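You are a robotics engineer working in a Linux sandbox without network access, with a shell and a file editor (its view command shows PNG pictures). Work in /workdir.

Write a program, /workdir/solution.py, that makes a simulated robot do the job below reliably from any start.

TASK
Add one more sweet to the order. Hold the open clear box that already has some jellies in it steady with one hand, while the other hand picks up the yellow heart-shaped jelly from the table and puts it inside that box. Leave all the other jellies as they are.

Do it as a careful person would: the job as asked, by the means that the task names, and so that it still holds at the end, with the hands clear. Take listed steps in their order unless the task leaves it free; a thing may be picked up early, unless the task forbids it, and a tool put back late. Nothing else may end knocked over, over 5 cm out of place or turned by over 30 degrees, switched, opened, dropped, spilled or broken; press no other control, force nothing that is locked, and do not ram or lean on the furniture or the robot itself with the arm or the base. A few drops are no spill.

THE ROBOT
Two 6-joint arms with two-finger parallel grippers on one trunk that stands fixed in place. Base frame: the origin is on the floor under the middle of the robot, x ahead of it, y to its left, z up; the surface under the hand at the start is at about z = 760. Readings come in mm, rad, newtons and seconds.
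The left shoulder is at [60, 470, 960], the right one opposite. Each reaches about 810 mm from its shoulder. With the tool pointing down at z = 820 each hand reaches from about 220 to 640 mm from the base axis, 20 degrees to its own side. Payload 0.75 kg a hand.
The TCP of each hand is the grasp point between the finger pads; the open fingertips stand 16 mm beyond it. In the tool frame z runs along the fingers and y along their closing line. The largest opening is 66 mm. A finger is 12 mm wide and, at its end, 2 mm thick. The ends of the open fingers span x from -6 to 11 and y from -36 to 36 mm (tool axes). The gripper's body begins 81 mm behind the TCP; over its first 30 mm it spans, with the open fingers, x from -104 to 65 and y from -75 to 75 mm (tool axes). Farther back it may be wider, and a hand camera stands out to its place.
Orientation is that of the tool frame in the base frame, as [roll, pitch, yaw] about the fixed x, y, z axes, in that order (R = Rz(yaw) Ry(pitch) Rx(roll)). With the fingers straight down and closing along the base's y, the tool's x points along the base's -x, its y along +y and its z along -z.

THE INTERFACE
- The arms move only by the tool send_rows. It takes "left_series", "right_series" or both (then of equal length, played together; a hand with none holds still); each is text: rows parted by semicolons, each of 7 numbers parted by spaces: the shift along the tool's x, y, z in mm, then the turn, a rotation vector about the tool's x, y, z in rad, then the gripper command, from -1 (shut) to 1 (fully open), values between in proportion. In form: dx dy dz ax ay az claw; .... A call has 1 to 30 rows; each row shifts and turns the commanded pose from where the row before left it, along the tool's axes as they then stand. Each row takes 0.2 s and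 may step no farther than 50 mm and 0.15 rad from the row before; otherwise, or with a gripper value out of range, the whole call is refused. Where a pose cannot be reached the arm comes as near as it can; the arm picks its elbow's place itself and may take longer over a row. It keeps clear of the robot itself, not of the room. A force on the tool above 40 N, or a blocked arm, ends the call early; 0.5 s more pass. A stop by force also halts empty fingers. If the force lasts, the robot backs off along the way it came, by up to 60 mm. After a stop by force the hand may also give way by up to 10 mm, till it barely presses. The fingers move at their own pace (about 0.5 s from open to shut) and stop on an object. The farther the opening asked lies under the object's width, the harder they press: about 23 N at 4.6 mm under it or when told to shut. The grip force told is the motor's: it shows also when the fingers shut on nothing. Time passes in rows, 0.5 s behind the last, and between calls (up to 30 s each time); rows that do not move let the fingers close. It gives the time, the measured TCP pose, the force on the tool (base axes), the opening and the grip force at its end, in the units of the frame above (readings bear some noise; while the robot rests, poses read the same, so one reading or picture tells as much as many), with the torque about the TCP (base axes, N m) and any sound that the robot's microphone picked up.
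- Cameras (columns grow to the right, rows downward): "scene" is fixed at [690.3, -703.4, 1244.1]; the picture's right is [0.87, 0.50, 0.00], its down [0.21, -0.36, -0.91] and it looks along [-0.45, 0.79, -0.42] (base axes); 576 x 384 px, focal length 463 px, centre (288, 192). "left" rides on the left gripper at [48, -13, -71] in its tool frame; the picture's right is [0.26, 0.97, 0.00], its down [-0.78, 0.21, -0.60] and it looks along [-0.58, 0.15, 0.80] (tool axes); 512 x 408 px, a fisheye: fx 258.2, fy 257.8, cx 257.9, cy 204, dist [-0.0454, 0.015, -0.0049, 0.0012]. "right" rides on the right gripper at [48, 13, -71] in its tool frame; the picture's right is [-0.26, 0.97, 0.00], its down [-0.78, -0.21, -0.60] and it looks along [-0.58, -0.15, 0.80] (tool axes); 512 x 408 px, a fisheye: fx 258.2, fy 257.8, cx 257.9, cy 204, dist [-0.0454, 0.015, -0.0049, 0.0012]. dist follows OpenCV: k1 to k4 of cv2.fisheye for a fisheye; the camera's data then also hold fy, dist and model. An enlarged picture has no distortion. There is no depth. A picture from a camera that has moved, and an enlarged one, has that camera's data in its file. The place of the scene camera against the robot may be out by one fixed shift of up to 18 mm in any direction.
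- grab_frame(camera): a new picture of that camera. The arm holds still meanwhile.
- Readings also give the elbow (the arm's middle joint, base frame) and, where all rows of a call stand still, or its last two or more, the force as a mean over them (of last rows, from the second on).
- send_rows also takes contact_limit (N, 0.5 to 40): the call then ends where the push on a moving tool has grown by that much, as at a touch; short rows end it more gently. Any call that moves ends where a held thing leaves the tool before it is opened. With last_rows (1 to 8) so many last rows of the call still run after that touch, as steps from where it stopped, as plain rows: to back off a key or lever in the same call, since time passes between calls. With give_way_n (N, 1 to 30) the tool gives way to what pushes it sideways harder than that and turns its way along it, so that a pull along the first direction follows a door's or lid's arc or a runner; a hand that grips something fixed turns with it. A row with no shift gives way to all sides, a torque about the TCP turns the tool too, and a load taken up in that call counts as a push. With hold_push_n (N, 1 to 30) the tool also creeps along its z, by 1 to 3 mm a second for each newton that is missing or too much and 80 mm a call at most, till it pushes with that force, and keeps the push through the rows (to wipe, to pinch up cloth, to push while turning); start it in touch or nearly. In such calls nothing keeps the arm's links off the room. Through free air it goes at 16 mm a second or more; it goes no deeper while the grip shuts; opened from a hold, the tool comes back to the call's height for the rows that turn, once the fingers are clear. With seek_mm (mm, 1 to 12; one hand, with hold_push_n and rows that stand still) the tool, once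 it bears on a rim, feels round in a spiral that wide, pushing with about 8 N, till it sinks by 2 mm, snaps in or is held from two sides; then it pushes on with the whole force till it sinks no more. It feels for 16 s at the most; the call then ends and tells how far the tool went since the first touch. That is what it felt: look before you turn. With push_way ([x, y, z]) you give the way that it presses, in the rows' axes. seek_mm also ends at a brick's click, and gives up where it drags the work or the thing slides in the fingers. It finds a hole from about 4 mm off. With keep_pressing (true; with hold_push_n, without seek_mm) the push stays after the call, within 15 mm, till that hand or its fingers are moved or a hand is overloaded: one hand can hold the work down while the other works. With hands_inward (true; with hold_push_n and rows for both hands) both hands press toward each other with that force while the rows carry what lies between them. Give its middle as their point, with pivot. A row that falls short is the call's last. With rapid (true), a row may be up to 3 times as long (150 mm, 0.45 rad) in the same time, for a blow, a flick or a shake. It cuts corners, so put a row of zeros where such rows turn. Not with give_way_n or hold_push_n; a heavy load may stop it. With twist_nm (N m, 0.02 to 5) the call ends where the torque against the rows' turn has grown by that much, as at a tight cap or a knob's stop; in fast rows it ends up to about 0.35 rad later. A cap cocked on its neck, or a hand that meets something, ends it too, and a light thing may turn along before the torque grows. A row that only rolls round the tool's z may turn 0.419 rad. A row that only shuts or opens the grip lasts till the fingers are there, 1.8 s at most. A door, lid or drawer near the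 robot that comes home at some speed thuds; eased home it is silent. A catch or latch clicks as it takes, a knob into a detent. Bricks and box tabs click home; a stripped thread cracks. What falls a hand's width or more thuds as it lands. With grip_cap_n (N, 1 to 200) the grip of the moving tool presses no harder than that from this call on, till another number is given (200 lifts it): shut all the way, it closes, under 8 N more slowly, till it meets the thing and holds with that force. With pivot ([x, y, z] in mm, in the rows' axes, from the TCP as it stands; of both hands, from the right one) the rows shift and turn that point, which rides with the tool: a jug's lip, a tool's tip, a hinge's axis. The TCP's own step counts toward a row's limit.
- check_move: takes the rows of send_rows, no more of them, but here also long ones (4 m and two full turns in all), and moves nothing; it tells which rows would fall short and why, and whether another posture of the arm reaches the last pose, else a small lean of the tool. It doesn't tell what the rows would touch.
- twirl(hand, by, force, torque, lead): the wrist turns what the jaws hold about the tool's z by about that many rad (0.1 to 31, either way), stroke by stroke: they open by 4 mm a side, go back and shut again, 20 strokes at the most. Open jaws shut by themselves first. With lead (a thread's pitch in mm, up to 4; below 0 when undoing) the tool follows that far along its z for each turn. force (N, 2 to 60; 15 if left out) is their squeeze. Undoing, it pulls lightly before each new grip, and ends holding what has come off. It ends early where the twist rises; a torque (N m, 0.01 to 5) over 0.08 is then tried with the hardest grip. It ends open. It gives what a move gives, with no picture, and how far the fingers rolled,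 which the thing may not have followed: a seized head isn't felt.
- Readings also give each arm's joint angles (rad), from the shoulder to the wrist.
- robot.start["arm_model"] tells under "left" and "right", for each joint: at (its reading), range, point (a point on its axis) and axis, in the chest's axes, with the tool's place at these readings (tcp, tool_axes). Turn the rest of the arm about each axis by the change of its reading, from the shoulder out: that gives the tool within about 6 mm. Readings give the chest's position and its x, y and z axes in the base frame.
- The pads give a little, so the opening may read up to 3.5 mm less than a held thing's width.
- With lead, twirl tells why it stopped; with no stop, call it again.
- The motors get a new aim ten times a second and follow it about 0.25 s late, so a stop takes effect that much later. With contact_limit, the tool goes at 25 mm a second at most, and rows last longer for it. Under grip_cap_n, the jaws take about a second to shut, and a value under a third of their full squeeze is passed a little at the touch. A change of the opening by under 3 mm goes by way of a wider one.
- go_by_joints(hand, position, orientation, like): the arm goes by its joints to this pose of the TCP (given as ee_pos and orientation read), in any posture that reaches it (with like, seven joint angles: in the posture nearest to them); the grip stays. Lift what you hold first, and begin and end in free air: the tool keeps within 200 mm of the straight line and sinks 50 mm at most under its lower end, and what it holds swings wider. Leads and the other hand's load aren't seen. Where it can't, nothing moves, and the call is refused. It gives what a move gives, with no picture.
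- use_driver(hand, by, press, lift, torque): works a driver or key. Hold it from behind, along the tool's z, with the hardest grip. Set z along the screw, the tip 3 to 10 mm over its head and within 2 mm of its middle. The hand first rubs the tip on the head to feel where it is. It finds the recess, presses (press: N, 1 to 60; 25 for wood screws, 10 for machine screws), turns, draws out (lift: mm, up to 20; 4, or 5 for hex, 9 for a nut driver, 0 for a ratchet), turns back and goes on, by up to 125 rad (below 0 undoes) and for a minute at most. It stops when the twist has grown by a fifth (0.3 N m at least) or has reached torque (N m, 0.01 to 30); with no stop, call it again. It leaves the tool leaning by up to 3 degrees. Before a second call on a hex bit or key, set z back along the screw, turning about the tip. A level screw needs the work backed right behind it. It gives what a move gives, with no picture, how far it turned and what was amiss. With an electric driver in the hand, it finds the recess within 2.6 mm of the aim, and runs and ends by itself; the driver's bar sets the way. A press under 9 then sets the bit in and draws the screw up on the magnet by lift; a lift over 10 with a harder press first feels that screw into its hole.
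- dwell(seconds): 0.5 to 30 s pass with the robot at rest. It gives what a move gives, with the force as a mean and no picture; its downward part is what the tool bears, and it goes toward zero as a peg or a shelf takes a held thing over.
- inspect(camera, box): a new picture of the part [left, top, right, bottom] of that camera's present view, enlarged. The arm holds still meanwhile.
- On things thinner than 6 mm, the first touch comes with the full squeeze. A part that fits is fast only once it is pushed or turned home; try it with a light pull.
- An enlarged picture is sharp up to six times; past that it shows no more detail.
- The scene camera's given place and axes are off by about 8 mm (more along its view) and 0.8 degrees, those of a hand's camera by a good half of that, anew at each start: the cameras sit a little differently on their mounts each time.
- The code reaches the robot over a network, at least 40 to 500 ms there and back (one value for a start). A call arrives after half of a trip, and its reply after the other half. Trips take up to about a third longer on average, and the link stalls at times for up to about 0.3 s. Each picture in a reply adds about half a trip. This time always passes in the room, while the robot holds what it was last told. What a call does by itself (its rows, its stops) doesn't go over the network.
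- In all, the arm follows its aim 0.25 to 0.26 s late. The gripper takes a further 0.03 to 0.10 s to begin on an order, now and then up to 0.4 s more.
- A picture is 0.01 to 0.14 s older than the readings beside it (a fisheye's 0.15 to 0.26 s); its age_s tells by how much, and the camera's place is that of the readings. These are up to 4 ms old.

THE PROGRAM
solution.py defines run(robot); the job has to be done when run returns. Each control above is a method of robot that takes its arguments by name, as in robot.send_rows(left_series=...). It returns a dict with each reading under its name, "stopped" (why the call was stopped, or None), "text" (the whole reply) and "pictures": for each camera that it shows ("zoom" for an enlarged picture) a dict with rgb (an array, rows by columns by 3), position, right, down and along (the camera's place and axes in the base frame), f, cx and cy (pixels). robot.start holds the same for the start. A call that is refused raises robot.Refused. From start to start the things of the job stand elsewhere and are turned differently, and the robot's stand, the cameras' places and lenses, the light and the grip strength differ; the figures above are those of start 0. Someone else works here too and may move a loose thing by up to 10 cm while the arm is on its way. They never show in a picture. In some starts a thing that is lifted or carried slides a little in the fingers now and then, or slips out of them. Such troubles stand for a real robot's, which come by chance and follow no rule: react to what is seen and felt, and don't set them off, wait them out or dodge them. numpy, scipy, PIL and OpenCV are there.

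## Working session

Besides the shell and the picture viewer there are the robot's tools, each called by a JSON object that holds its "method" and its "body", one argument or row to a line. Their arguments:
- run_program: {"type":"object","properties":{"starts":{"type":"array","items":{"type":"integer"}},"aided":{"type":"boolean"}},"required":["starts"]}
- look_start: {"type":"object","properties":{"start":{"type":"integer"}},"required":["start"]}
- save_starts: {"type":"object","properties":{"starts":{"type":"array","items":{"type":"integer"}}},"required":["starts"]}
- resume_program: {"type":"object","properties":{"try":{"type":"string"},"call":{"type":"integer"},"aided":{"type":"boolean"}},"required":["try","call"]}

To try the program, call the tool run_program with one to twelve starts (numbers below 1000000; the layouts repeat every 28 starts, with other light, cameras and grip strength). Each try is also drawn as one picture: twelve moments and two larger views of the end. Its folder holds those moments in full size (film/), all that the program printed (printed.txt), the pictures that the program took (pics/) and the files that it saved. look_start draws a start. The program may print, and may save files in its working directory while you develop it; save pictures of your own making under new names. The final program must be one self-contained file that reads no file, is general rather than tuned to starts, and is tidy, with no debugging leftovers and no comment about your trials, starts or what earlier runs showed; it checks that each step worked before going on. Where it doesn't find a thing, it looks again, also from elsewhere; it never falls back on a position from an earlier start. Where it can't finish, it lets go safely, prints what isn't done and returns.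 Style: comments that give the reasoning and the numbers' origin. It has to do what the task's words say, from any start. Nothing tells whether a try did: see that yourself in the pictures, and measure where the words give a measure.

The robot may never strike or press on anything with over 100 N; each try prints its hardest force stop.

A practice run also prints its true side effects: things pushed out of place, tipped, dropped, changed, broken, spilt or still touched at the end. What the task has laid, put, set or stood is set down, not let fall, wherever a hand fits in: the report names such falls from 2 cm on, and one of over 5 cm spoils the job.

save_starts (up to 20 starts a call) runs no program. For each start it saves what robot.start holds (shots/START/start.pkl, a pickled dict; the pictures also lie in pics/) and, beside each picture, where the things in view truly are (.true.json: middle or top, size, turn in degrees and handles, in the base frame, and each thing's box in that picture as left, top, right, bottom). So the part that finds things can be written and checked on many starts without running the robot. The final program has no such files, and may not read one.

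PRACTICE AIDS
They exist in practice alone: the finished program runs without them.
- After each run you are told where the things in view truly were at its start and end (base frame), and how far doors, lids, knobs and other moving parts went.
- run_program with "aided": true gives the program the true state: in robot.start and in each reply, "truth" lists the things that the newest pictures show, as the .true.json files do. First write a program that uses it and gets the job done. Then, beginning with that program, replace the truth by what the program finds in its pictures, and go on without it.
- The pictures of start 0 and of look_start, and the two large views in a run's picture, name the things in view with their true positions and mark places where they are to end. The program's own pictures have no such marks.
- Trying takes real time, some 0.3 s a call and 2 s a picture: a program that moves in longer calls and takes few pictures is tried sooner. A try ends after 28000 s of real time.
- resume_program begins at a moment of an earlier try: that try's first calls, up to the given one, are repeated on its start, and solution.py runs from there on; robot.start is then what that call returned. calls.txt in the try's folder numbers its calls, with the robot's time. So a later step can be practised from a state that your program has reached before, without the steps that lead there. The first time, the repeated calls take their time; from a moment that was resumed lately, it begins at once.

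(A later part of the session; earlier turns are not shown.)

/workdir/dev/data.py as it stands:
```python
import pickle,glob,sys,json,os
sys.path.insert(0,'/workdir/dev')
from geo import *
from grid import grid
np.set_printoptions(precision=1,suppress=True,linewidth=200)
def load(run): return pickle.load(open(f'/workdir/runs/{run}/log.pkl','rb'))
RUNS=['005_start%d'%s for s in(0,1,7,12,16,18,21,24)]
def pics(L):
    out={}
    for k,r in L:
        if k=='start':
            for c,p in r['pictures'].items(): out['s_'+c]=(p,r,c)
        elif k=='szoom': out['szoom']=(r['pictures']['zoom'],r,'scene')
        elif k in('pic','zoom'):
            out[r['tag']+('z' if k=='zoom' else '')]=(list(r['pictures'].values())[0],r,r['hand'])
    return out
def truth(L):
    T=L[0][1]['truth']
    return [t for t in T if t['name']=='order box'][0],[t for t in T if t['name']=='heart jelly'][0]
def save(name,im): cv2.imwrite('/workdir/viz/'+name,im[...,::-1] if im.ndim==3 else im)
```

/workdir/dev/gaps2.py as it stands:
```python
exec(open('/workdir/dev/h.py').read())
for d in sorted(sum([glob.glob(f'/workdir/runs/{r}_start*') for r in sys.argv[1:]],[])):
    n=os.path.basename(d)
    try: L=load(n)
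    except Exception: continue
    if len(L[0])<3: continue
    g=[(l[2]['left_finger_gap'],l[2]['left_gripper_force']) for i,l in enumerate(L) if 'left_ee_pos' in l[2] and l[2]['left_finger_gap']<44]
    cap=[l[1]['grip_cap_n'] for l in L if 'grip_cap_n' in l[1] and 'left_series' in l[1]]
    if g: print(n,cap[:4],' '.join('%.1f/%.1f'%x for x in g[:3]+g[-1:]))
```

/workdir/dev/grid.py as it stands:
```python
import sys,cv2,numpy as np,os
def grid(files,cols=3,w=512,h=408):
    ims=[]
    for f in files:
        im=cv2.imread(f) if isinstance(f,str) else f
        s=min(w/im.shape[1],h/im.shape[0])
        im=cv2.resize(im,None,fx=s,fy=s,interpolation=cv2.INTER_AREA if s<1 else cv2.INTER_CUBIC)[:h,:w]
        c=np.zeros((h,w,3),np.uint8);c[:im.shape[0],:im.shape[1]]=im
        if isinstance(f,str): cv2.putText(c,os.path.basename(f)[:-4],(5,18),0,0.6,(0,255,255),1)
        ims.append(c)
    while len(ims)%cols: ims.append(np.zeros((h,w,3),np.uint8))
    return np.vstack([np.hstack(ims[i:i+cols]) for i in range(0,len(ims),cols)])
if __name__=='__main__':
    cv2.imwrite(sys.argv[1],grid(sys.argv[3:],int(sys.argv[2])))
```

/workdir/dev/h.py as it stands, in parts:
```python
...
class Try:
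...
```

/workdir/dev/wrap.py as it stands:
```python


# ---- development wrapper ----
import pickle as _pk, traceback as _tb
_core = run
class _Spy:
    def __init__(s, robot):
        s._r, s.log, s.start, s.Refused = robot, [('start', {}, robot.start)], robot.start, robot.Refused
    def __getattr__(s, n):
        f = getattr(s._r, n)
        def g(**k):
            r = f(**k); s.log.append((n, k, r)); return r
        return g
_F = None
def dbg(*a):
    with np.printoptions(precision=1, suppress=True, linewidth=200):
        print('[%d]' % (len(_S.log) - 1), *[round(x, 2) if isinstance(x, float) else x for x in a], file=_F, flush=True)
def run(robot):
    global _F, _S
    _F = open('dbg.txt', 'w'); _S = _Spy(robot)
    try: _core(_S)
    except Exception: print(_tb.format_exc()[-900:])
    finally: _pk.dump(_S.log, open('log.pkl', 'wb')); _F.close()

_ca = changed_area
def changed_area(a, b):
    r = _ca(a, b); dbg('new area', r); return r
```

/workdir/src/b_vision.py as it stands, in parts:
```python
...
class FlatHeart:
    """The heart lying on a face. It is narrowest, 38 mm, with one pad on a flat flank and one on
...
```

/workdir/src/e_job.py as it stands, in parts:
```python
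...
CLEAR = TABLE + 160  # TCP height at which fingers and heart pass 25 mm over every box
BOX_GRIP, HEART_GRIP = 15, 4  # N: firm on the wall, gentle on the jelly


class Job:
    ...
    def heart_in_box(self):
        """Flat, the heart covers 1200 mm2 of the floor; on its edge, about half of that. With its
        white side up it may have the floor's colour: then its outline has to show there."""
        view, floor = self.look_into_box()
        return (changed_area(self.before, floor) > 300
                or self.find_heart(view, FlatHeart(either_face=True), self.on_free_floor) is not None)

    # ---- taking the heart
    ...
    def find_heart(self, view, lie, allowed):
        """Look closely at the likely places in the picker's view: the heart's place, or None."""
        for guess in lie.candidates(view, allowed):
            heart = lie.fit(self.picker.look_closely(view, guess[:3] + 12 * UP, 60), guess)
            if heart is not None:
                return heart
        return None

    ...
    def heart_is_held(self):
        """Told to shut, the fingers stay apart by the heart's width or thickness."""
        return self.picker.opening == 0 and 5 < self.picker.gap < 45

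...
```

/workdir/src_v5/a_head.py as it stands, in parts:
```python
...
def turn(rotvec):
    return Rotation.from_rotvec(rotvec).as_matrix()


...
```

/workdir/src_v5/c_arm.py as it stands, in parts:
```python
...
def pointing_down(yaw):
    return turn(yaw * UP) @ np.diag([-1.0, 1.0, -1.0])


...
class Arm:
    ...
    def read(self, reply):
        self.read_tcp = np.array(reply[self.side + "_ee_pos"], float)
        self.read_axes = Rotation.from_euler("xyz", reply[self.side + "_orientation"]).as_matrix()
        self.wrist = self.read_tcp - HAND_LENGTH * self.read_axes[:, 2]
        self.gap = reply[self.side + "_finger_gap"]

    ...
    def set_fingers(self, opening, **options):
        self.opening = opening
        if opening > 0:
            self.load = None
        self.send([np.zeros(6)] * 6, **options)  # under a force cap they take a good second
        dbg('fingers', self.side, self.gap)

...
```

{"method": "resume_program", "body": {
  "try": "009_start1",
  "call": 63
}}

```text
start 1: the program ran to its end; ended at 145 s after 0 calls; force stops 0; side effects: none; picture: runs/038_start1/film.png
truly, at the start (base frame, mm): order box middle [480.0, -97.0, 808.0], turned 55.0 degrees; heart jelly middle [382.0, 149.0, 769.0]; flower jelly middle [417.0, -116.0, 793.0]; swirl jelly middle [417.0, -116.0, 774.0]; flower jelly middle [456.0, -86.0, 772.0]; star jelly middle [463.0, -146.0, 773.0]; shell jelly middle [501.0, -116.0, 794.0]; daisy jelly middle [485.0, -46.0, 792.0]; heart jelly middle [485.0, -46.0, 772.0]; rose jelly middle [503.0, -117.0, 773.0]; ring jelly middle [507.0, -180.0, 774.0]; dahlia jelly middle [533.0, -74.0, 773.0]; daisy jelly middle [547.0, -148.0, 772.0]; barcode sticker middle [590.0, -145.0, 806.0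], turned 62.0 degrees; dessert fork middle [475.0, -305.0, 764.0], turned 76.0 degrees; flower jelly middle [578.0, -105.0, 772.0]
truly, at the end (base frame, mm): order box middle [476.0, -102.0, 808.0], turned 55.0 degrees; heart jelly middle [434.0, -42.0, 772.0]; ring jelly middle [503.0, -187.0, 774.0]; shell jelly middle [497.0, -119.0, 794.0]; star jelly middle [459.0, -152.0, 773.0]; flower jelly middle [413.0, -120.0, 793.0]; barcode sticker middle [587.0, -149.0, 806.0], turned 62.0 degrees; daisy jelly middle [544.0, -153.0, 772.0]; rose jelly middle [500.0, -121.0, 773.0]; swirl jelly middle [413.0, -121.0, 774.0]; dessert fork middle [475.0, -305.0, 764.0], turned 76.0 degrees; flower jelly middle [453.0, -90.0, 772.0]; daisy jelly middle [481.0, -49.0, 792.0]; dahlia jelly middle [530.0, -78.0, 773.0]; flower jelly middle [574.0, -108.0, 772.0]; blossom jelly middle [616.0, -210.0, 771.0]
```

{"method": "resume_program", "body": {
  "try": "010_start7",
  "call": 77
}}

```text
start 7: the program ran to its end; ended at 150 s after 0 calls; force stops 0; side effects: none; picture: runs/039_start7/film.png
truly, at the start (base frame, mm): order box middle [430.0, -47.0, 808.0], turned 55.0 degrees; heart jelly middle [392.0, 160.0, 769.0]; flower jelly middle [367.0, -66.0, 793.0]; swirl jelly middle [367.0, -66.0, 774.0]; star jelly middle [413.0, -96.0, 773.0]; shell jelly middle [451.0, -66.0, 794.0]; ring jelly middle [457.0, -130.0, 774.0]; flower jelly middle [406.0, -36.0, 772.0]; rose jelly middle [453.0, -67.0, 773.0]; daisy jelly middle [435.0, 4.0, 792.0]; dessert fork middle [425.0, -255.0, 764.0], turned 76.0 degrees; daisy jelly middle [497.0, -98.0, 772.0]; barcode sticker middle [540.0, -95.0, 806.0], turned 62.0 degrees; heart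 jelly middle [435.0, 4.0, 772.0]; dahlia jelly middle [483.0, -24.0, 773.0]; flower jelly middle [528.0, -55.0, 772.0]
truly, at the end (base frame, mm): order box middle [431.0, -47.0, 808.0], turned 55.0 degrees; heart jelly middle [392.0, 158.0, 769.0]; ring jelly middle [458.0, -130.0, 774.0]; shell jelly middle [452.0, -66.0, 794.0]; star jelly middle [414.0, -96.0, 773.0]; flower jelly middle [368.0, -66.0, 793.0]; daisy jelly middle [499.0, -98.0, 772.0]; barcode sticker middle [541.0, -94.0, 806.0], turned 62.0 degrees; rose jelly middle [454.0, -67.0, 773.0]; swirl jelly middle [368.0, -66.0, 774.0]; dessert fork middle [425.0, -255.0, 764.0], turned 76.0 degrees; flower jelly middle [407.0, -36.0, 772.0]; blossom jelly middle [566.0, -159.0, 771.0]; daisy jelly middle [435.0, 5.0, 792.0]; dahlia jelly middle [484.0, -23.0, 773.0]; flower jelly middle [529.0, -54.0, 772.0]
```

{"method": "resume_program", "body": {
  "try": "009_start0",
  "call": 101
}}

```text
start 0: the program ran to its end; ended at 213 s after 0 calls; force stops 0; side effects: none; picture: runs/040_start0/film.png
truly, at the start (base frame, mm): order box middle [430.0, -147.0, 808.0], turned 55.0 degrees; heart jelly middle [428.0, 112.0, 769.0]; flower jelly middle [367.0, -166.0, 793.0]; swirl jelly middle [367.0, -166.0, 774.0]; shell jelly middle [451.0, -166.0, 794.0]; daisy jelly middle [435.0, -96.0, 792.0]; flower jelly middle [406.0, -136.0, 772.0]; star jelly middle [413.0, -196.0, 773.0]; heart jelly middle [435.0, -96.0, 772.0]; rose jelly middle [453.0, -167.0, 773.0]; flower jelly middle [527.0, 29.0, 794.0]; ring jelly middle [457.0, -230.0, 774.0]; dahlia jelly middle [483.0, -124.0, 773.0]; barcode sticker middle [540.0, -195.0, 806.0], turned 62.0 degrees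; ring jelly middle [527.0, 28.0, 774.0]; daisy jelly middle [497.0, -198.0, 772.0]
truly, at the end (base frame, mm): order box middle [430.0, -144.0, 808.0], turned 55.0 degrees; heart jelly middle [382.0, -101.0, 772.0]; ring jelly middle [458.0, -227.0, 774.0]; star jelly middle [414.0, -193.0, 773.0]; shell jelly middle [452.0, -163.0, 794.0]; flower jelly middle [367.0, -164.0, 793.0]; rose jelly middle [453.0, -164.0, 773.0]; daisy jelly middle [498.0, -195.0, 772.0]; barcode sticker middle [541.0, -191.0, 806.0], turned 62.0 degrees; swirl jelly middle [367.0, -164.0, 774.0]; dessert fork middle [425.0, -355.0, 764.0], turned 76.0 degrees; flower jelly middle [407.0, -133.0, 772.0]; daisy jelly middle [434.0, -93.0, 792.0]; blossom jelly middle [566.0, -259.0, 771.0]; dahlia jelly middle [483.0, -121.0, 773.0]; flower jelly middle [528.0, -151.0, 772.0]
```

{"method": "resume_program", "body": {
  "try": "009_start3",
  "call": 64
}}

```text
start 3: the program ran to its end; ended at 133 s after 0 calls; force stops 0; side effects: none; picture: runs/041_start3/film.png
truly, at the start (base frame, mm): order box middle [430.0, -47.0, 808.0], turned 55.0 degrees; heart jelly middle [343.0, 167.0, 769.0]; flower jelly middle [367.0, -66.0, 793.0]; swirl jelly middle [367.0, -66.0, 774.0]; shell jelly middle [451.0, -66.0, 794.0]; star jelly middle [413.0, -96.0, 773.0]; flower jelly middle [406.0, -36.0, 772.0]; daisy jelly middle [435.0, 4.0, 792.0]; rose jelly middle [453.0, -67.0, 773.0]; ring jelly middle [457.0, -130.0, 774.0]; heart jelly middle [435.0, 4.0, 772.0]; barcode sticker middle [540.0, -95.0, 806.0], turned 62.0 degrees; daisy jelly middle [497.0, -98.0, 772.0]; dahlia jelly middle [483.0, -24.0, 773.0]; flower jelly middle [527.0, 129.0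, 794.0]; flower jelly middle [528.0, -55.0, 772.0]
truly, at the end (base frame, mm): order box middle [432.0, -44.0, 808.0], turned 55.0 degrees; heart jelly middle [392.0, 39.0, 772.0]; ring jelly middle [459.0, -126.0, 774.0]; shell jelly middle [453.0, -63.0, 794.0]; star jelly middle [415.0, -92.0, 773.0]; flower jelly middle [369.0, -62.0, 793.0]; rose jelly middle [455.0, -64.0, 773.0]; daisy jelly middle [499.0, -95.0, 772.0]; barcode sticker middle [542.0, -91.0, 806.0], turned 62.0 degrees; swirl jelly middle [369.0, -63.0, 774.0]; dessert fork middle [425.0, -255.0, 764.0], turned 76.0 degrees; flower jelly middle [408.0, -32.0, 772.0]; daisy jelly middle [437.0, 8.0, 792.0]; blossom jelly middle [566.0, -159.0, 771.0]; dahlia jelly middle [485.0, -20.0, 773.0]; flower jelly middle [530.0, -51.0, 772.0]
```

```bash
cd /workdir && python - <<'E'
exec(open('/workdir/dev/h.py').read())
ims=[]
for n in ['009_start0','009_start1','009_start3','026_start17003']:
    L=load(n);g=66
    for i,l in enumerate(L):
        g=l[2].get('left_finger_gap',g)
        if g<40 and l[0]=='grab_frame' and l[1]['camera']=='left':
            ims.append(l[2]['pictures']['left']['rgb'][80:300,130:390,::-1]);break
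cv2.imwrite('/tmp/m.png', cv2.resize(np.hstack(ims),None,fx=1.3,fy=1.3))
E
```

```text
(no output)
```

View /tmp/m.png

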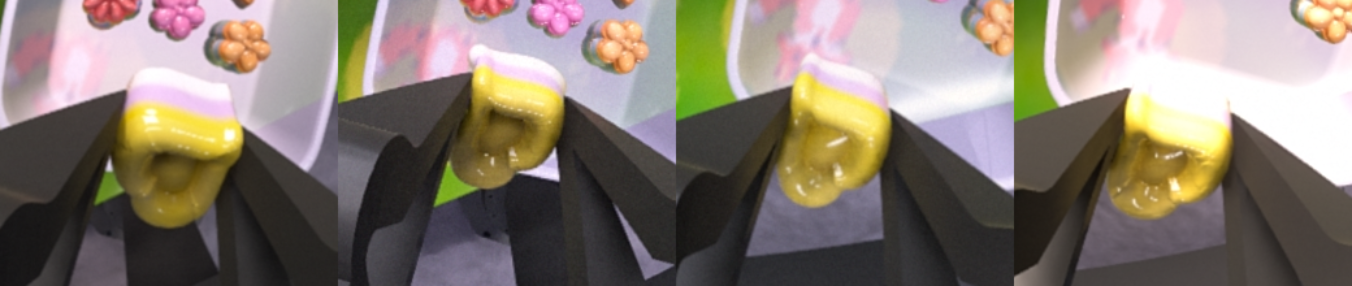

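```bash
cd /workdir && cat > solution.py <<'E'
def show(r):
    h=[t for t in r.get("truth", []) if t["name"]=="heart jelly" and t["centre"][1]>60][:1]
    print(r["clock"], r["left_ee_pos"], r["left_finger_gap"], r["left_gripper_force"], (r["stopped"] or "")[:20], h and (h[0]["centre"], [c[2] for c in h[0]["corners"]], h[0]["top_z"]), r["text"].split("chest axes")[1][70:])
def run(robot):
    show(robot.send_rows(left_series=";".join(["0 0 0 0 0 0 -1"]*30), grip_cap_n=14))
    show(robot.dwell(seconds=20))
    show(robot.send_rows(left_series=";".join(["0 0 0 0 0 0 1"]*3)))
E
```

```text
(no output)
```

{"method": "resume_program", "body": {
  "try": "031_start6006",
  "call": 36,
  "aided": true
}}

```text
start 6006: the program ran to its end; ended at 103 s after 3 calls; force stops 0; side effects: open box is still touched; picture: runs/042_start6006/film.png
truly, at the start (base frame, mm): order box middle [430.0, -47.0, 808.0], turned 55.0 degrees; heart jelly middle [327.0, 170.0, 769.0]; flower jelly middle [367.0, -66.0, 793.0]; swirl jelly middle [367.0, -66.0, 774.0]; daisy jelly middle [435.0, 4.0, 792.0]; star jelly middle [413.0, -96.0, 773.0]; flower jelly middle [527.0, 129.0, 794.0]; shell jelly middle [451.0, -66.0, 794.0]; heart jelly middle [435.0, 4.0, 772.0]; flower jelly middle [406.0, -36.0, 772.0]; ring jelly middle [527.0, 128.0, 774.0]; ring jelly middle [457.0, -130.0, 774.0]; shell jelly middle [545.0, 75.0, 794.0]; rose jelly middle [453.0, -67.0, 773.0]; order box lid middle [619.0, 124.0, 870.0], turned 118.0 degrees; box lid middle [621.0, 119.0, 858.0], turned 116.0 degrees
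truly, at the end (base frame, mm): order box middle [430.0, -48.0, 808.0], turned 55.0 degrees; heart jelly middle [328.0, 170.0, 770.0]; ring jelly middle [457.0, -131.0, 774.0]; star jelly middle [413.0, -97.0, 773.0]; shell jelly middle [451.0, -66.0, 794.0]; flower jelly middle [367.0, -67.0, 793.0]; rose jelly middle [453.0, -68.0, 773.0]; daisy jelly middle [498.0, -99.0, 772.0]; swirl jelly middle [367.0, -67.0, 774.0]; dessert fork middle [425.0, -255.0, 764.0], turned 76.0 degrees; barcode sticker middle [540.0, -95.0, 806.0], turned 62.0 degrees; flower jelly middle [407.0, -36.0, 772.0]; blossom jelly middle [566.0, -159.0, 771.0]; dahlia jelly middle [483.0, -24.0, 773.0]; flower jelly middle [528.0, -55.0, 772.0]; daisy jelly middle [435.0, 4.0, 792.0]
80.5 [326.4, 165.1, 781.8] 20.8 11.9  ([328.0, 170.0, 770.0], [760.0, 763.0, 761.0, 780.0], 786.0) 
101.1 [326.3, 165.1, 781.6] 20.8 12.4  ([328.0, 170.0, 770.0], [760.0, 763.0, 761.0, 780.0], 786.0) 
103.0 [326.5, 165.0, 781.7] 65.7 0.0  ([328.0, 170.0, 770.0], [766.0, 760.0, 762.0, 761.0], 784.0)
```

```bash
cd /workdir && python - <<'E'
p='src/e_job.py';s=open(p).read()
s=s.replace('''BOX_GRIP, HEART_GRIP = 15, 4  # N: firm on the wall, gentle on the jelly
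''','''# Force caps: firm on the wall, gentle on the jelly. The fingers stop up to 2 N short of a cap,
# and 7 N is the most at which they still close slowly.
BOX_GRIP, HEART_GRIP = 15, 7
''')
s=s.replace('''        return (changed_area(self.before, floor) > 300
                or self.find_heart(view, FlatHeart(either_face=True), self.on_free_floor) is not None)
''','''        if changed_area(self.before, floor) > 300:
            return True
        return self.find_heart(view, FlatHeart(either_face=True), self.on_free_floor) is not None
''')
s=s.replace('''        """Told to shut, the fingers stay apart by the heart's width or thickness."""
        return self.picker.opening == 0 and 5 < self.picker.gap < 45''','''        """Told to shut, the fingers stay apart by the squeezed heart's width or thickness."""
        return self.picker.opening == 0 and 2.5 < self.picker.gap < 45''')
open(p,'w').write(s)
E
cat > dev/inject_flip.py <<'E'

_lower = Job.lower_heart
def _stand(self):
    if self.lost is not None: return _lower(self)
    arm = self.picker
    p = np.array([arm.box[0] - 20, arm.box[1] + 290, TABLE + 150])
    way = p - arm.shoulder; yaw = np.arctan2(way[1], way[0])
    arm.go(p, pointing_down(yaw))
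    for k in range(1, 5):
        a = turn(yaw * UP) @ turn([0, -0.45 * k, 0]) @ pointing_down(0)
        arm.go(p + 10 * UP * k / 4, a)
    arm.set_fingers(50); arm.opening = 0
    dbg('STOP injected stand .........', arm.tcp)
    arm.go(p + 50 * UP, turn(yaw * UP) @ turn([0, -0.9, 0]) @ pointing_down(0))
    arm.go(p + 30 * UP, pointing_down(yaw))
    dbg('EMPTY box says', self.heart_in_box())
    arm.go(p + 30 * UP, pointing_down(yaw))
    return False
Job.lower_heart = _stand
E
cat src/[a-e]_*.py dev/inject_flip.py dev/wrap.py > solution.py; python -c "import solution"; python dev/gaps2.py '02[0-4]' 030 | awk '{print $1,$NF}' | awk -F'[ /]' '$2<25'
```

```text
020_start0 0.0/0.0
020_start3 0.0/11.8
020_start4 0.0/0.0
021_start0 0.0/18.4
021_start4 0.0/8.9
022_start0 17.8/4.6
022_start16 18.0/3.2
022_start4 17.8/4.6
024_start17 0.0/11.0
024_start18 0.0/4.0
024_start41 0.0/25.0
024_start45 0.0/14.0
024_start48 0.0/0.1
```

{"method": "run_program", "body": {
  "starts": [6002,6005,6006,6008,6009,6012],
  "aided": true
}}

```text
start 6002: the program ran to its end; ended at 384 s after 147 calls; force stops 0; side effects: side heart was dropped, not set down; heart jelly was let fall 13 cm into its place; picture: runs/043_start6002/film.png
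truly, at the start (base frame, mm): order box middle [430.0, -147.0, 808.0], turned 55.0 degrees; heart jelly middle [397.0, 137.0, 769.0]; flower jelly middle [527.0, 29.0, 794.0]; flower jelly middle [367.0, -166.0, 793.0]; ring jelly middle [527.0, 28.0, 774.0]; order box lid middle [619.0, 24.0, 870.0], turned 118.0 degrees; daisy jelly middle [435.0, -96.0, 792.0]; dahlia jelly middle [576.0, 49.0, 795.0]; box lid middle [621.0, 19.0, 858.0], turned 116.0 degrees; shell jelly middle [545.0, -25.0, 794.0]; swirl jelly middle [367.0, -166.0, 774.0]; heart jelly middle [435.0, -96.0, 772.0]; star jelly middle [577.0, 53.0, 773.0]; flower jelly middle [406.0, -136.0, 772.0]; ring jelly middle [545.0, -25.0, 774.0]; shell jelly middle [451.0, -166.0, 794.0]
truly, at the end (base frame, mm): order box middle [431.0, -148.0, 808.0], turned 54.0 degrees; heart jelly middle [351.0, 174.0, 773.0]; flower jelly middle [368.0, -167.0, 793.0]; swirl jelly middle [368.0, -167.0, 774.0]; star jelly middle [414.0, -197.0, 773.0]; shell jelly middle [452.0, -167.0, 794.0]; ring jelly middle [457.0, -232.0, 774.0]; flower jelly middle [407.0, -137.0, 772.0]; rose jelly middle [454.0, -169.0, 773.0]; daisy jelly middle [436.0, -97.0, 792.0]; dessert fork middle [425.0, -355.0, 764.0], turned 76.0 degrees; barcode sticker middle [541.0, -197.0, 806.0], turned 61.0 degrees; daisy jelly middle [498.0, -200.0, 772.0]; heart jelly middle [436.0, -97.0, 772.0]; dahlia jelly middle [484.0, -126.0, 773.0]; flower jelly middle [529.0, -157.0, 772.0]
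Not done: the heart is not in the box, because it couldn't be picked up and carried over.

start 6005: the program ran to its end; ended at 305 s after 116 calls; force stops 0; side effects: none; picture: runs/043_start6005/film.png
truly, at the start (base frame, mm): order box middle [430.0, -97.0, 808.0], turned 55.0 degrees; heart jelly middle [422.0, 189.0, 769.0]; flower jelly middle [367.0, -116.0, 793.0]; swirl jelly middle [367.0, -116.0, 774.0]; flower jelly middle [406.0, -86.0, 772.0]; flower jelly middle [527.0, 79.0, 794.0]; daisy jelly middle [435.0, -46.0, 792.0]; shell jelly middle [451.0, -116.0, 794.0]; star jelly middle [413.0, -146.0, 773.0]; ring jelly middle [527.0, 78.0, 774.0]; heart jelly middle [435.0, -46.0, 772.0]; rose jelly middle [453.0, -117.0, 773.0]; order box lid middle [619.0, 74.0, 870.0], turned 118.0 degrees; ring jelly middle [457.0, -180.0, 774.0]; shell jelly middle [545.0, 25.0, 794.0]; dahlia jelly middle [576.0, 99.0, 795.0]
truly, at the end (base frame, mm): order box middle [429.0, -96.0, 808.0], turned 55.0 degrees; heart jelly middle [383.0, -40.0, 772.0]; flower jelly middle [366.0, -115.0, 793.0]; star jelly middle [413.0, -146.0, 773.0]; swirl jelly middle [367.0, -115.0, 774.0]; dessert fork middle [425.0, -305.0, 764.0], turned 76.0 degrees; shell jelly middle [451.0, -115.0, 794.0]; ring jelly middle [456.0, -180.0, 774.0]; flower jelly middle [406.0, -85.0, 772.0]; rose jelly middle [453.0, -116.0, 773.0]; daisy jelly middle [497.0, -147.0, 772.0]; barcode sticker middle [540.0, -144.0, 806.0], turned 62.0 degrees; daisy jelly middle [434.0, -45.0, 792.0]; heart jelly middle [434.0, -45.0, 772.0]; crumpled tissue middle [508.0, -372.0, 772.0]; dahlia jelly middle [483.0, -73.0, 773.0]

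start 6006: the program ran to its end; ended at 180 s after 79 calls; force stops 0; side effects: none; picture: runs/043_start6006/film.png
truly, at the start (base frame, mm): order box middle [430.0, -47.0, 808.0], turned 55.0 degrees; heart jelly middle [327.0, 170.0, 769.0]; flower jelly middle [367.0, -66.0, 793.0]; swirl jelly middle [367.0, -66.0, 774.0]; daisy jelly middle [435.0, 4.0, 792.0]; star jelly middle [413.0, -96.0, 773.0]; flower jelly middle [527.0, 129.0, 794.0]; shell jelly middle [451.0, -66.0, 794.0]; heart jelly middle [435.0, 4.0, 772.0]; flower jelly middle [406.0, -36.0, 772.0]; ring jelly middle [527.0, 128.0, 774.0]; ring jelly middle [457.0, -130.0, 774.0]; shell jelly middle [545.0, 75.0, 794.0]; rose jelly middle [453.0, -67.0, 773.0]; order box lid middle [619.0, 124.0, 870.0], turned 118.0 degrees; box lid middle [621.0, 119.0, 858.0], turned 116.0 degrees
truly, at the end (base frame, mm): order box middle [430.0, -47.0, 808.0], turned 55.0 degrees; heart jelly middle [396.0, 2.0, 773.0]; dessert fork middle [425.0, -255.0, 764.0], turned 76.0 degrees; flower jelly middle [367.0, -66.0, 793.0]; star jelly middle [414.0, -96.0, 773.0]; ring jelly middle [458.0, -130.0, 774.0]; shell jelly middle [451.0, -66.0, 794.0]; swirl jelly middle [367.0, -67.0, 774.0]; crumpled tissue middle [508.0, -322.0, 772.0]; flower jelly middle [527.0, 129.0, 794.0]; rose jelly middle [453.0, -67.0, 773.0]; barcode sticker middle [541.0, -94.0, 806.0], turned 62.0 degrees; daisy jelly middle [498.0, -98.0, 772.0]; flower jelly middle [406.0, -36.0, 772.0]; ring jelly middle [527.0, 128.0, 774.0]; order box lid middle [619.0, 124.0, 870.0], turned 118.0 degrees

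start 6008: the program ran to its end; ended at 324 s after 106 calls; force stops 0; side effects: none; picture: runs/043_start6008/film.png
truly, at the start (base frame, mm): order box middle [430.0, -147.0, 808.0], turned 55.0 degrees; heart jelly middle [310.0, 199.0, 769.0]; flower jelly middle [367.0, -166.0, 793.0]; swirl jelly middle [367.0, -166.0, 774.0]; shell jelly middle [451.0, -166.0, 794.0]; daisy jelly middle [435.0, -96.0, 792.0]; flower jelly middle [406.0, -136.0, 772.0]; star jelly middle [413.0, -196.0, 773.0]; flower jelly middle [527.0, 29.0, 794.0]; heart jelly middle [435.0, -96.0, 772.0]; rose jelly middle [453.0, -167.0, 773.0]; ring jelly middle [527.0, 28.0, 774.0]; order box lid middle [619.0, 24.0, 870.0], turned 118.0 degrees; ring jelly middle [457.0, -230.0, 774.0]; dahlia jelly middle [576.0, 49.0, 795.0]; box lid middle [621.0, 19.0, 858.0], turned 116.0 degrees
truly, at the end (base frame, mm): order box middle [432.0, -145.0, 808.0], turned 54.0 degrees; heart jelly middle [385.0, -106.0, 772.0]; flower jelly middle [369.0, -162.0, 793.0]; swirl jelly middle [369.0, -163.0, 774.0]; star jelly middle [415.0, -193.0, 773.0]; shell jelly middle [453.0, -165.0, 794.0]; ring jelly middle [458.0, -228.0, 774.0]; flower jelly middle [410.0, -133.0, 772.0]; rose jelly middle [455.0, -166.0, 773.0]; daisy jelly middle [438.0, -94.0, 792.0]; dessert fork middle [425.0, -355.0, 764.0], turned 76.0 degrees; barcode sticker middle [542.0, -194.0, 806.0], turned 61.0 degrees; daisy jelly middle [499.0, -197.0, 772.0]; heart jelly middle [438.0, -94.0, 772.0]; dahlia jelly middle [487.0, -123.0, 773.0]; flower jelly middle [530.0, -154.0, 772.0]

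start 6009: the program ran to its end; ended at 310 s after 113 calls; force stops 0; side effects: none; picture: runs/043_start6009/film.png
truly, at the start (base frame, mm): order box middle [430.0, -97.0, 808.0], turned 55.0 degrees; heart jelly middle [414.0, 118.0, 769.0]; flower jelly middle [367.0, -116.0, 793.0]; swirl jelly middle [367.0, -116.0, 774.0]; flower jelly middle [527.0, 79.0, 794.0]; daisy jelly middle [435.0, -46.0, 792.0]; shell jelly middle [451.0, -116.0, 794.0]; star jelly middle [413.0, -146.0, 773.0]; flower jelly middle [406.0, -86.0, 772.0]; ring jelly middle [527.0, 78.0, 774.0]; heart jelly middle [435.0, -46.0, 772.0]; order box lid middle [619.0, 74.0, 870.0], turned 118.0 degrees; ring jelly middle [457.0, -180.0, 774.0]; shell jelly middle [545.0, 25.0, 794.0]; rose jelly middle [453.0, -117.0, 773.0]; box lid middle [621.0, 69.0, 858.0], turned 116.0 degrees
truly, at the end (base frame, mm): order box middle [430.0, -98.0, 808.0], turned 55.0 degrees; heart jelly middle [380.0, -29.0, 780.0]; flower jelly middle [367.0, -116.0, 793.0]; star jelly middle [414.0, -147.0, 773.0]; swirl jelly middle [368.0, -117.0, 774.0]; shell jelly middle [452.0, -116.0, 794.0]; dessert fork middle [425.0, -305.0, 764.0], turned 76.0 degrees; ring jelly middle [457.0, -181.0, 774.0]; flower jelly middle [407.0, -87.0, 772.0]; rose jelly middle [454.0, -118.0, 773.0]; barcode sticker middle [541.0, -145.0, 806.0], turned 62.0 degrees; daisy jelly middle [498.0, -149.0, 772.0]; daisy jelly middle [435.0, -46.0, 792.0]; heart jelly middle [435.0, -47.0, 772.0]; dahlia jelly middle [484.0, -74.0, 773.0]; crumpled tissue middle [508.0, -372.0, 772.0]

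start 6012: the program ran to its end; ended at 448 s after 201 calls; force stops 0; side effects: none; picture: runs/043_start6012/film.png
truly, at the start (base frame, mm): order box middle [430.0, -47.0, 808.0], turned 55.0 degrees; heart jelly middle [353.0, 167.0, 769.0]; flower jelly middle [367.0, -66.0, 793.0]; swirl jelly middle [367.0, -66.0, 774.0]; star jelly middle [413.0, -96.0, 773.0]; shell jelly middle [451.0, -66.0, 794.0]; daisy jelly middle [435.0, 4.0, 792.0]; ring jelly middle [457.0, -130.0, 774.0]; flower jelly middle [406.0, -36.0, 772.0]; dessert fork middle [425.0, -255.0, 764.0], turned 76.0 degrees; rose jelly middle [453.0, -67.0, 773.0]; flower jelly middle [527.0, 129.0, 794.0]; heart jelly middle [435.0, 4.0, 772.0]; daisy jelly middle [497.0, -98.0, 772.0]; barcode sticker middle [540.0, -95.0, 806.0], turned 62.0 degrees; shell jelly middle [545.0, 75.0, 794.0]
truly, at the end (base frame, mm): order box middle [430.0, -45.0, 808.0], turned 55.0 degrees; heart jelly middle [391.0, 27.0, 776.0]; dessert fork middle [425.0, -255.0, 764.0], turned 76.0 degrees; flower jelly middle [367.0, -64.0, 793.0]; ring jelly middle [457.0, -128.0, 774.0]; star jelly middle [413.0, -94.0, 773.0]; shell jelly middle [451.0, -64.0, 794.0]; swirl jelly middle [367.0, -64.0, 774.0]; flower jelly middle [527.0, 129.0, 794.0]; crumpled tissue middle [508.0, -322.0, 772.0]; rose jelly middle [453.0, -65.0, 773.0]; barcode sticker middle [540.0, -93.0, 806.0], turned 62.0 degrees; daisy jelly middle [498.0, -96.0, 772.0]; flower jelly middle [407.0, -34.0, 772.0]; ring jelly middle [527.0, 128.0, 774.0]; order box lid middle [619.0, 124.0, 870.0], turned 118.0 degrees
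Not done: the heart is not in the box, because it wasn't found on the table.
```

```bash
cd /workdir && for s in 6002 6005 6006 6008 6009 6012; do echo == $s; grep "EMPTY\|new area\|fingers left\|STOP" runs/043_start$s/dbg.txt | cut -c1-60 | tr '\n' ' '; echo; done; echo; sed -n '/EMPTY/,$p' runs/043_start6002/dbg.txt | grep -v "\] grip [0-9]" | cut -c1-120 | head -50
```

```text
== 6002
[36] fingers left 28.5 [38] fingers left 28.5 [46] STOP t_elbow: [209.1, -381.0, 1212.1] [48] STOP [209.1, -381.0, 1212.1] [49] fingers left 50.5 [49] STOP injected stand ......... [423.3 171.8 909.2] [59] new area 12.0 [63] EMPTY box says False [66] fingers left 0.0 [77] fingers left 66.0 [88] fingers left 66.0 [99] fingers left 66.0 [110] fingers left 66.0 [121] fingers left 66.0 [132] fingers left 66.0 [143] fingers left 66.0 
== 6005
[37] fingers left 28.2 [39] fingers left 28.2 [48] STOP ht_elbow: [218.0, -355.2, 1195.1] [50] STOP elbow: [218.0, -355.2, 1195.1] [51] fingers left 50.2 [51] STOP injected stand ......... [409.3 192.2 906. ] [60] new area 1596.0 [60] EMPTY box says True [63] fingers left 0.0 [81] fingers left 27.8 [83] fingers left 27.5 [88] fingers left 27.5 [94] fingers left 27.5 [106] fingers left 45.5 [110] new area 1252.0 
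== 6006
[36] fingers left 28.7 [37] STOP stopped in row 14 (left hand): the held thing left [38] fingers left 0.0 [56] fingers left 29.0 [58] fingers left 27.7 [69] fingers left 45.9 [73] new area 1236.0 
== 6008
[36] fingers left 28.8 [38] fingers left 28.5 [47] STOP : [212.0, -375.1, 1207.8] [49] STOP [212.0, -375.1, 1207.8] [50] fingers left 49.6 [50] STOP injected stand ......... [421.2 167.2 906.3] [59] new area 8.0 [63] EMPTY box says False [66] fingers left 0.0 [84] fingers left 28.2 [86] fingers left 28.2 [96] fingers left 46.1 [100] new area 1304.0 
== 6009
[37] fingers left 28.4 [39] fingers left 27.9 [48] STOP lbow: [215.0, -359.2, 1199.0] [49] fingers left 49.9 [49] STOP injected stand ......... [405.2 194.7 911.2] [58] new area 1584.0 [58] EMPTY box says True [61] fingers left 0.0 [83] fingers left 17.8 [85] fingers left 17.6 [91] fingers left 17.6 [103] fingers left 45.5 [107] new area 360.0 
== 6012
[36] fingers left 28.4 [38] fingers left 28.4 [46] STOP t_elbow: [213.0, -334.1, 1187.0] [48] STOP elbow: [213.0, -334.1, 1187.0] [49] fingers left 50.2 [49] STOP injected stand ......... [411.2 258.4 907.5] [58] new area 8.0 [62] EMPTY box says False [65] fingers left 0.0 [82] fingers left 28.1 [84] fingers left 28.1 [96] fingers left 45.9 [100] new area 20.0 [192] new area 36.0 

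[63] EMPTY box says False
[65]  go left [412.9 154.5 940. ] [-0.7 -0.4 -4.5] reach 505.7 0.0
[66] fingers left 0.0
[68]  go left [ 412.1  154.5 1020. ] [ 0.2  1.3 -0.1] reach 539.1 66.0
[70] heart [353.1 185.9 762.4] 152.64 1.0 0.83 [83.3 82.2 35.6 30.  26.7]
[71]  go left [393.1 155.9 992.4] [ 1.3 -1.   0. ] reach 514.3 66.0
[73]  go left [353.1 185.9 992.4] [-1.2  0.5 -0.3] reach 468.9 66.0
[75]  go left [355.2 188.2 925.4] [0.1 1.  4.4] reach 438.7 66.0
[76] heart [354.  177.2 762.5] 155.09 1.0 0.51 [51.1 48.9 30.  34.4 28.9]
[77] fingers left 66.0
[79]  go left [ 412.1  154.5 1020. ] [-0.9 -0.7 -0.2] reach 540.0 66.0
[81] heart [352.9 186.1 762.4] 152.7 1.0 0.8 [80.  80.  32.2 32.2 32.2]
[82]  go left [392.9 156.1 992.4] [ 1.7 -0.5 -5.6] reach 513.7 66.0
[84]  go left [352.9 186.1 992.4] [-0.3  0.   1.2] reach 469.7 66.0
[86]  go left [354.9 188.3 925.4] [ 1.1 -0.5  4. ] reach 440.2 66.0
[87] heart [353.7 177.3 762.7] 155.07 1.0 0.53 [53.3 52.2 33.3 38.9 23.3]
[88] fingers left 66.0
[90]  go left [ 412.1  154.5 1020. ] [-1.  -0.3  1.2] reach 540.9 66.0
[92] heart [352.9 186.  762.6] 152.66 1.0 0.84 [84.4 82.2 36.7 33.3 33.3]
[93]  go left [392.9 156.  992.6] [ 0.1 -0.7 -5.6] reach 512.4 66.0
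[95]  go left [352.9 186.  992.6] [-1.1  0.   2.2] reach 470.0 66.0
[97]  go left [355.  188.2 925.6] [0.7 0.3 3.4] reach 439.6 66.0
[98] heart [354.2 176.7 762.4] 155.66 1.0 0.53 [48.9 53.3 32.2 38.9 32.2]
[99] fingers left 66.0
[101]  go left [ 412.1  154.5 1020. ] [ 0.1 -1.  -0.5] reach 540.9 66.0
[103] heart [353.  186.2 762.4] 152.6 1.0 0.81 [81.1 81.1 35.6 31.1 34.4]
[104]  go left [393.  156.2 992.4] [-0.2  0.1 -4.3] reach 512.4 66.0
[106]  go left [353.  186.2 992.4] [0.4 0.5 1.4] reach 469.5 66.0
[108]  go left [355.  188.4 925.4] [0.7 0.4 4.6] reach 440.5 66.0
[109] heart [354.1 177.2 763.2] 155.49 1.0 0.54 [54.4 51.1 32.2 37.8 31.1]
[110] fingers left 66.0
[112]  go left [ 412.1  154.5 1020. ] [ 0.5 -2.3 -1.6] reach 541.3 66.0
[114] heart [353.1 185.8 762.3] 152.73 1.0 0.8 [80.  80.  32.2 31.1 33.3]
[115]  go left [393.1 155.8 992.3] [-0.2  0.7 -5.2] reach 513.0 66.0
[117]  go left [353.1 185.8 992.3] [-0.2  0.5  0.7] reach 467.9 66.0
[119]  go left [355.1 188.  925.3] [-0.8 -0.2  3.6] reach 440.0 66.0
[120] heart [354.3 176.9 762.6] 154.68 1.0 0.53 [51.1 53.3 25.6 36.7 28.9]
[121] fingers left 66.0
[123]  go left [ 412.1  154.5 1020. ] [ 0.7 -0.9 -0.1] reach 541.2 66.0
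[125] heart [353.  185.9 762.5] 152.78 1.0 0.83 [83.3 83.3 35.6 31.1 30. ]
[126]  go left [393.  155.9 992.5] [ 0.3  0.5 -5.1] reach 511.9 66.0
[128]  go left [353.  185.9 992.5] [-0.8 -1.1  1.1] reach 470.7 66.0
[130]  go left [355.  188.1 925.5] [0.8 1.2 4.5] reach 439.8 66.0
[131] heart [353.9 177.2 763. ] 155.4 1.0 0.51 [51.1 47.8 26.7 38.9 27.8]
[132] fingers left 66.0
[134]  go left [ 412.1  154.5 1020. ] [-0.2 -0.8 -3.2] reach 538.4 66.0
[136] heart [353.  185.9 762.5] 152.81 1.0 0.8 [80.  78.9 38.9 32.2 30. ]
[137]  go left [393.  155.9 992.5] [ 1.6 -0.4 -3.4] reach 515.0 66.0
[139]  go left [353.  185.9 992.5] [-0.9 -0.3  0.5] reach 469.0 66.0
[141]  go left [355.  188.2 925.5] [0.2 0.1 4.3] reach 440.3 66.0
```

```bash
cd /workdir && sed -n '/release at/,$p' runs/043_start6012/dbg.txt | cut -c1-120 | head -22
```

```text
[95] release at [27.6 72.9 19.3]
[96] fingers left 45.9
[97]  go left [391.6  27.4 846.1] [-1.6  3.7 -9.7] reach 565.6 45.9
[98]  go left [390.   31.1 920. ] [0.5 0.1 1.2] reach 583.1 45.9
[99]  go left [ 406.4   12.8 1057.9] [-1.8 -1.1  2.7] reach 581.3 65.9
[100] box [432.4 -30.  765. ] [55.7  3.1 -0.9] 0.84 0.84
[100] box [470.  -49.1 763.3] [55.4  4.1 -0.9] 0.69 0.44
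[100] box [382.1   9.9 764.7] [55.5  3.6 -1.3] 0.87 0.41
[100] box [455.2  20.1 762.8] [54.2  3.4  0.5] 0.71 0.31
[100] box [501.3 -15.4 757.2] [53.   2.5 -1.2] 0.63 0.12
[100] free [432.4 -30.  765. ] 0.4
[100] new area 20.0
[101] heart [408.  -25.4 761.1] 270.04 1.0 0.31 [25.6 25.6 28.9 25.6 31.1]
[102] heart [390.7  43.8 759.5] 8.15 1.0 0.48 [46.7 38.9 47.8 41.1 46.9]
[103] heart [390.7  43.5 759.5] 7.92 1.0 0.49 [16.7 32.2 48.9 34.4 26.7]
[104] heart [368.9 -47.2 761.2] 77.89 1.0 0.34 [16.7 26.7 28.9 34.4 32.2]
[105]  go left [ 379.9   44.6 1019.5] [-0.8  0.3  4.2] reach 578.9 65.9
[107] heart [274.7  42.2 760.7] 280.37 1.0 0.46 [24.4 41.1 45.6 31.1 43.3]
[108] heart [312.   98.6 759.9] 11.85 1.0 0.36 [23.3 32.2 35.6 33.3 32.2]
[109] heart [ 319.8 -144.7  759.5] 135.33 1.0 0.34 [25.6 31.1 27.8 34.4 24.4]
[110] heart [252.1   9.2 761.1] 12.44 1.0 0.39 [24.4 33.3 34.7 38.9 36.2]
[111]  go left [ 400.  150. 1020.] [ 3.5 -1.1  0.8] reach 538.2 65.9
```

```bash
cd /workdir && python - <<'E'
exec(open('/workdir/dev/h.py').read())
ims=[]
for n,c in [('043_6002',70),('043_6002',76),('043_6012',100),('043_6012',102),('043_6005',60),('043_6009',58)]:
    T=Try(n);im=list(T.L[c][2]['pictures'].values())[0]['rgb'][...,::-1]
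    ims.append(cv2.resize(im,(512,408)))
cv2.imwrite('/tmp/m.png', np.vstack([np.hstack(ims[:3]),np.hstack(ims[3:])]))
E
grep "^\[5[4-9]\]\|^\[60\]" runs/043_start6005/dbg.txt | cut -c1-100 | grep -v " 0\.[0-4][0-9]*$"
```

```text
[60] box [434.2 -92.7 760.6] [54.8 -0.8 -0.3] 0.69 0.76
[60] box [389.  -63.9 760.8] [55.1 -1.   0.1] 0.59 0.77
[60] new area 1596.0
[60] EMPTY box says True
```

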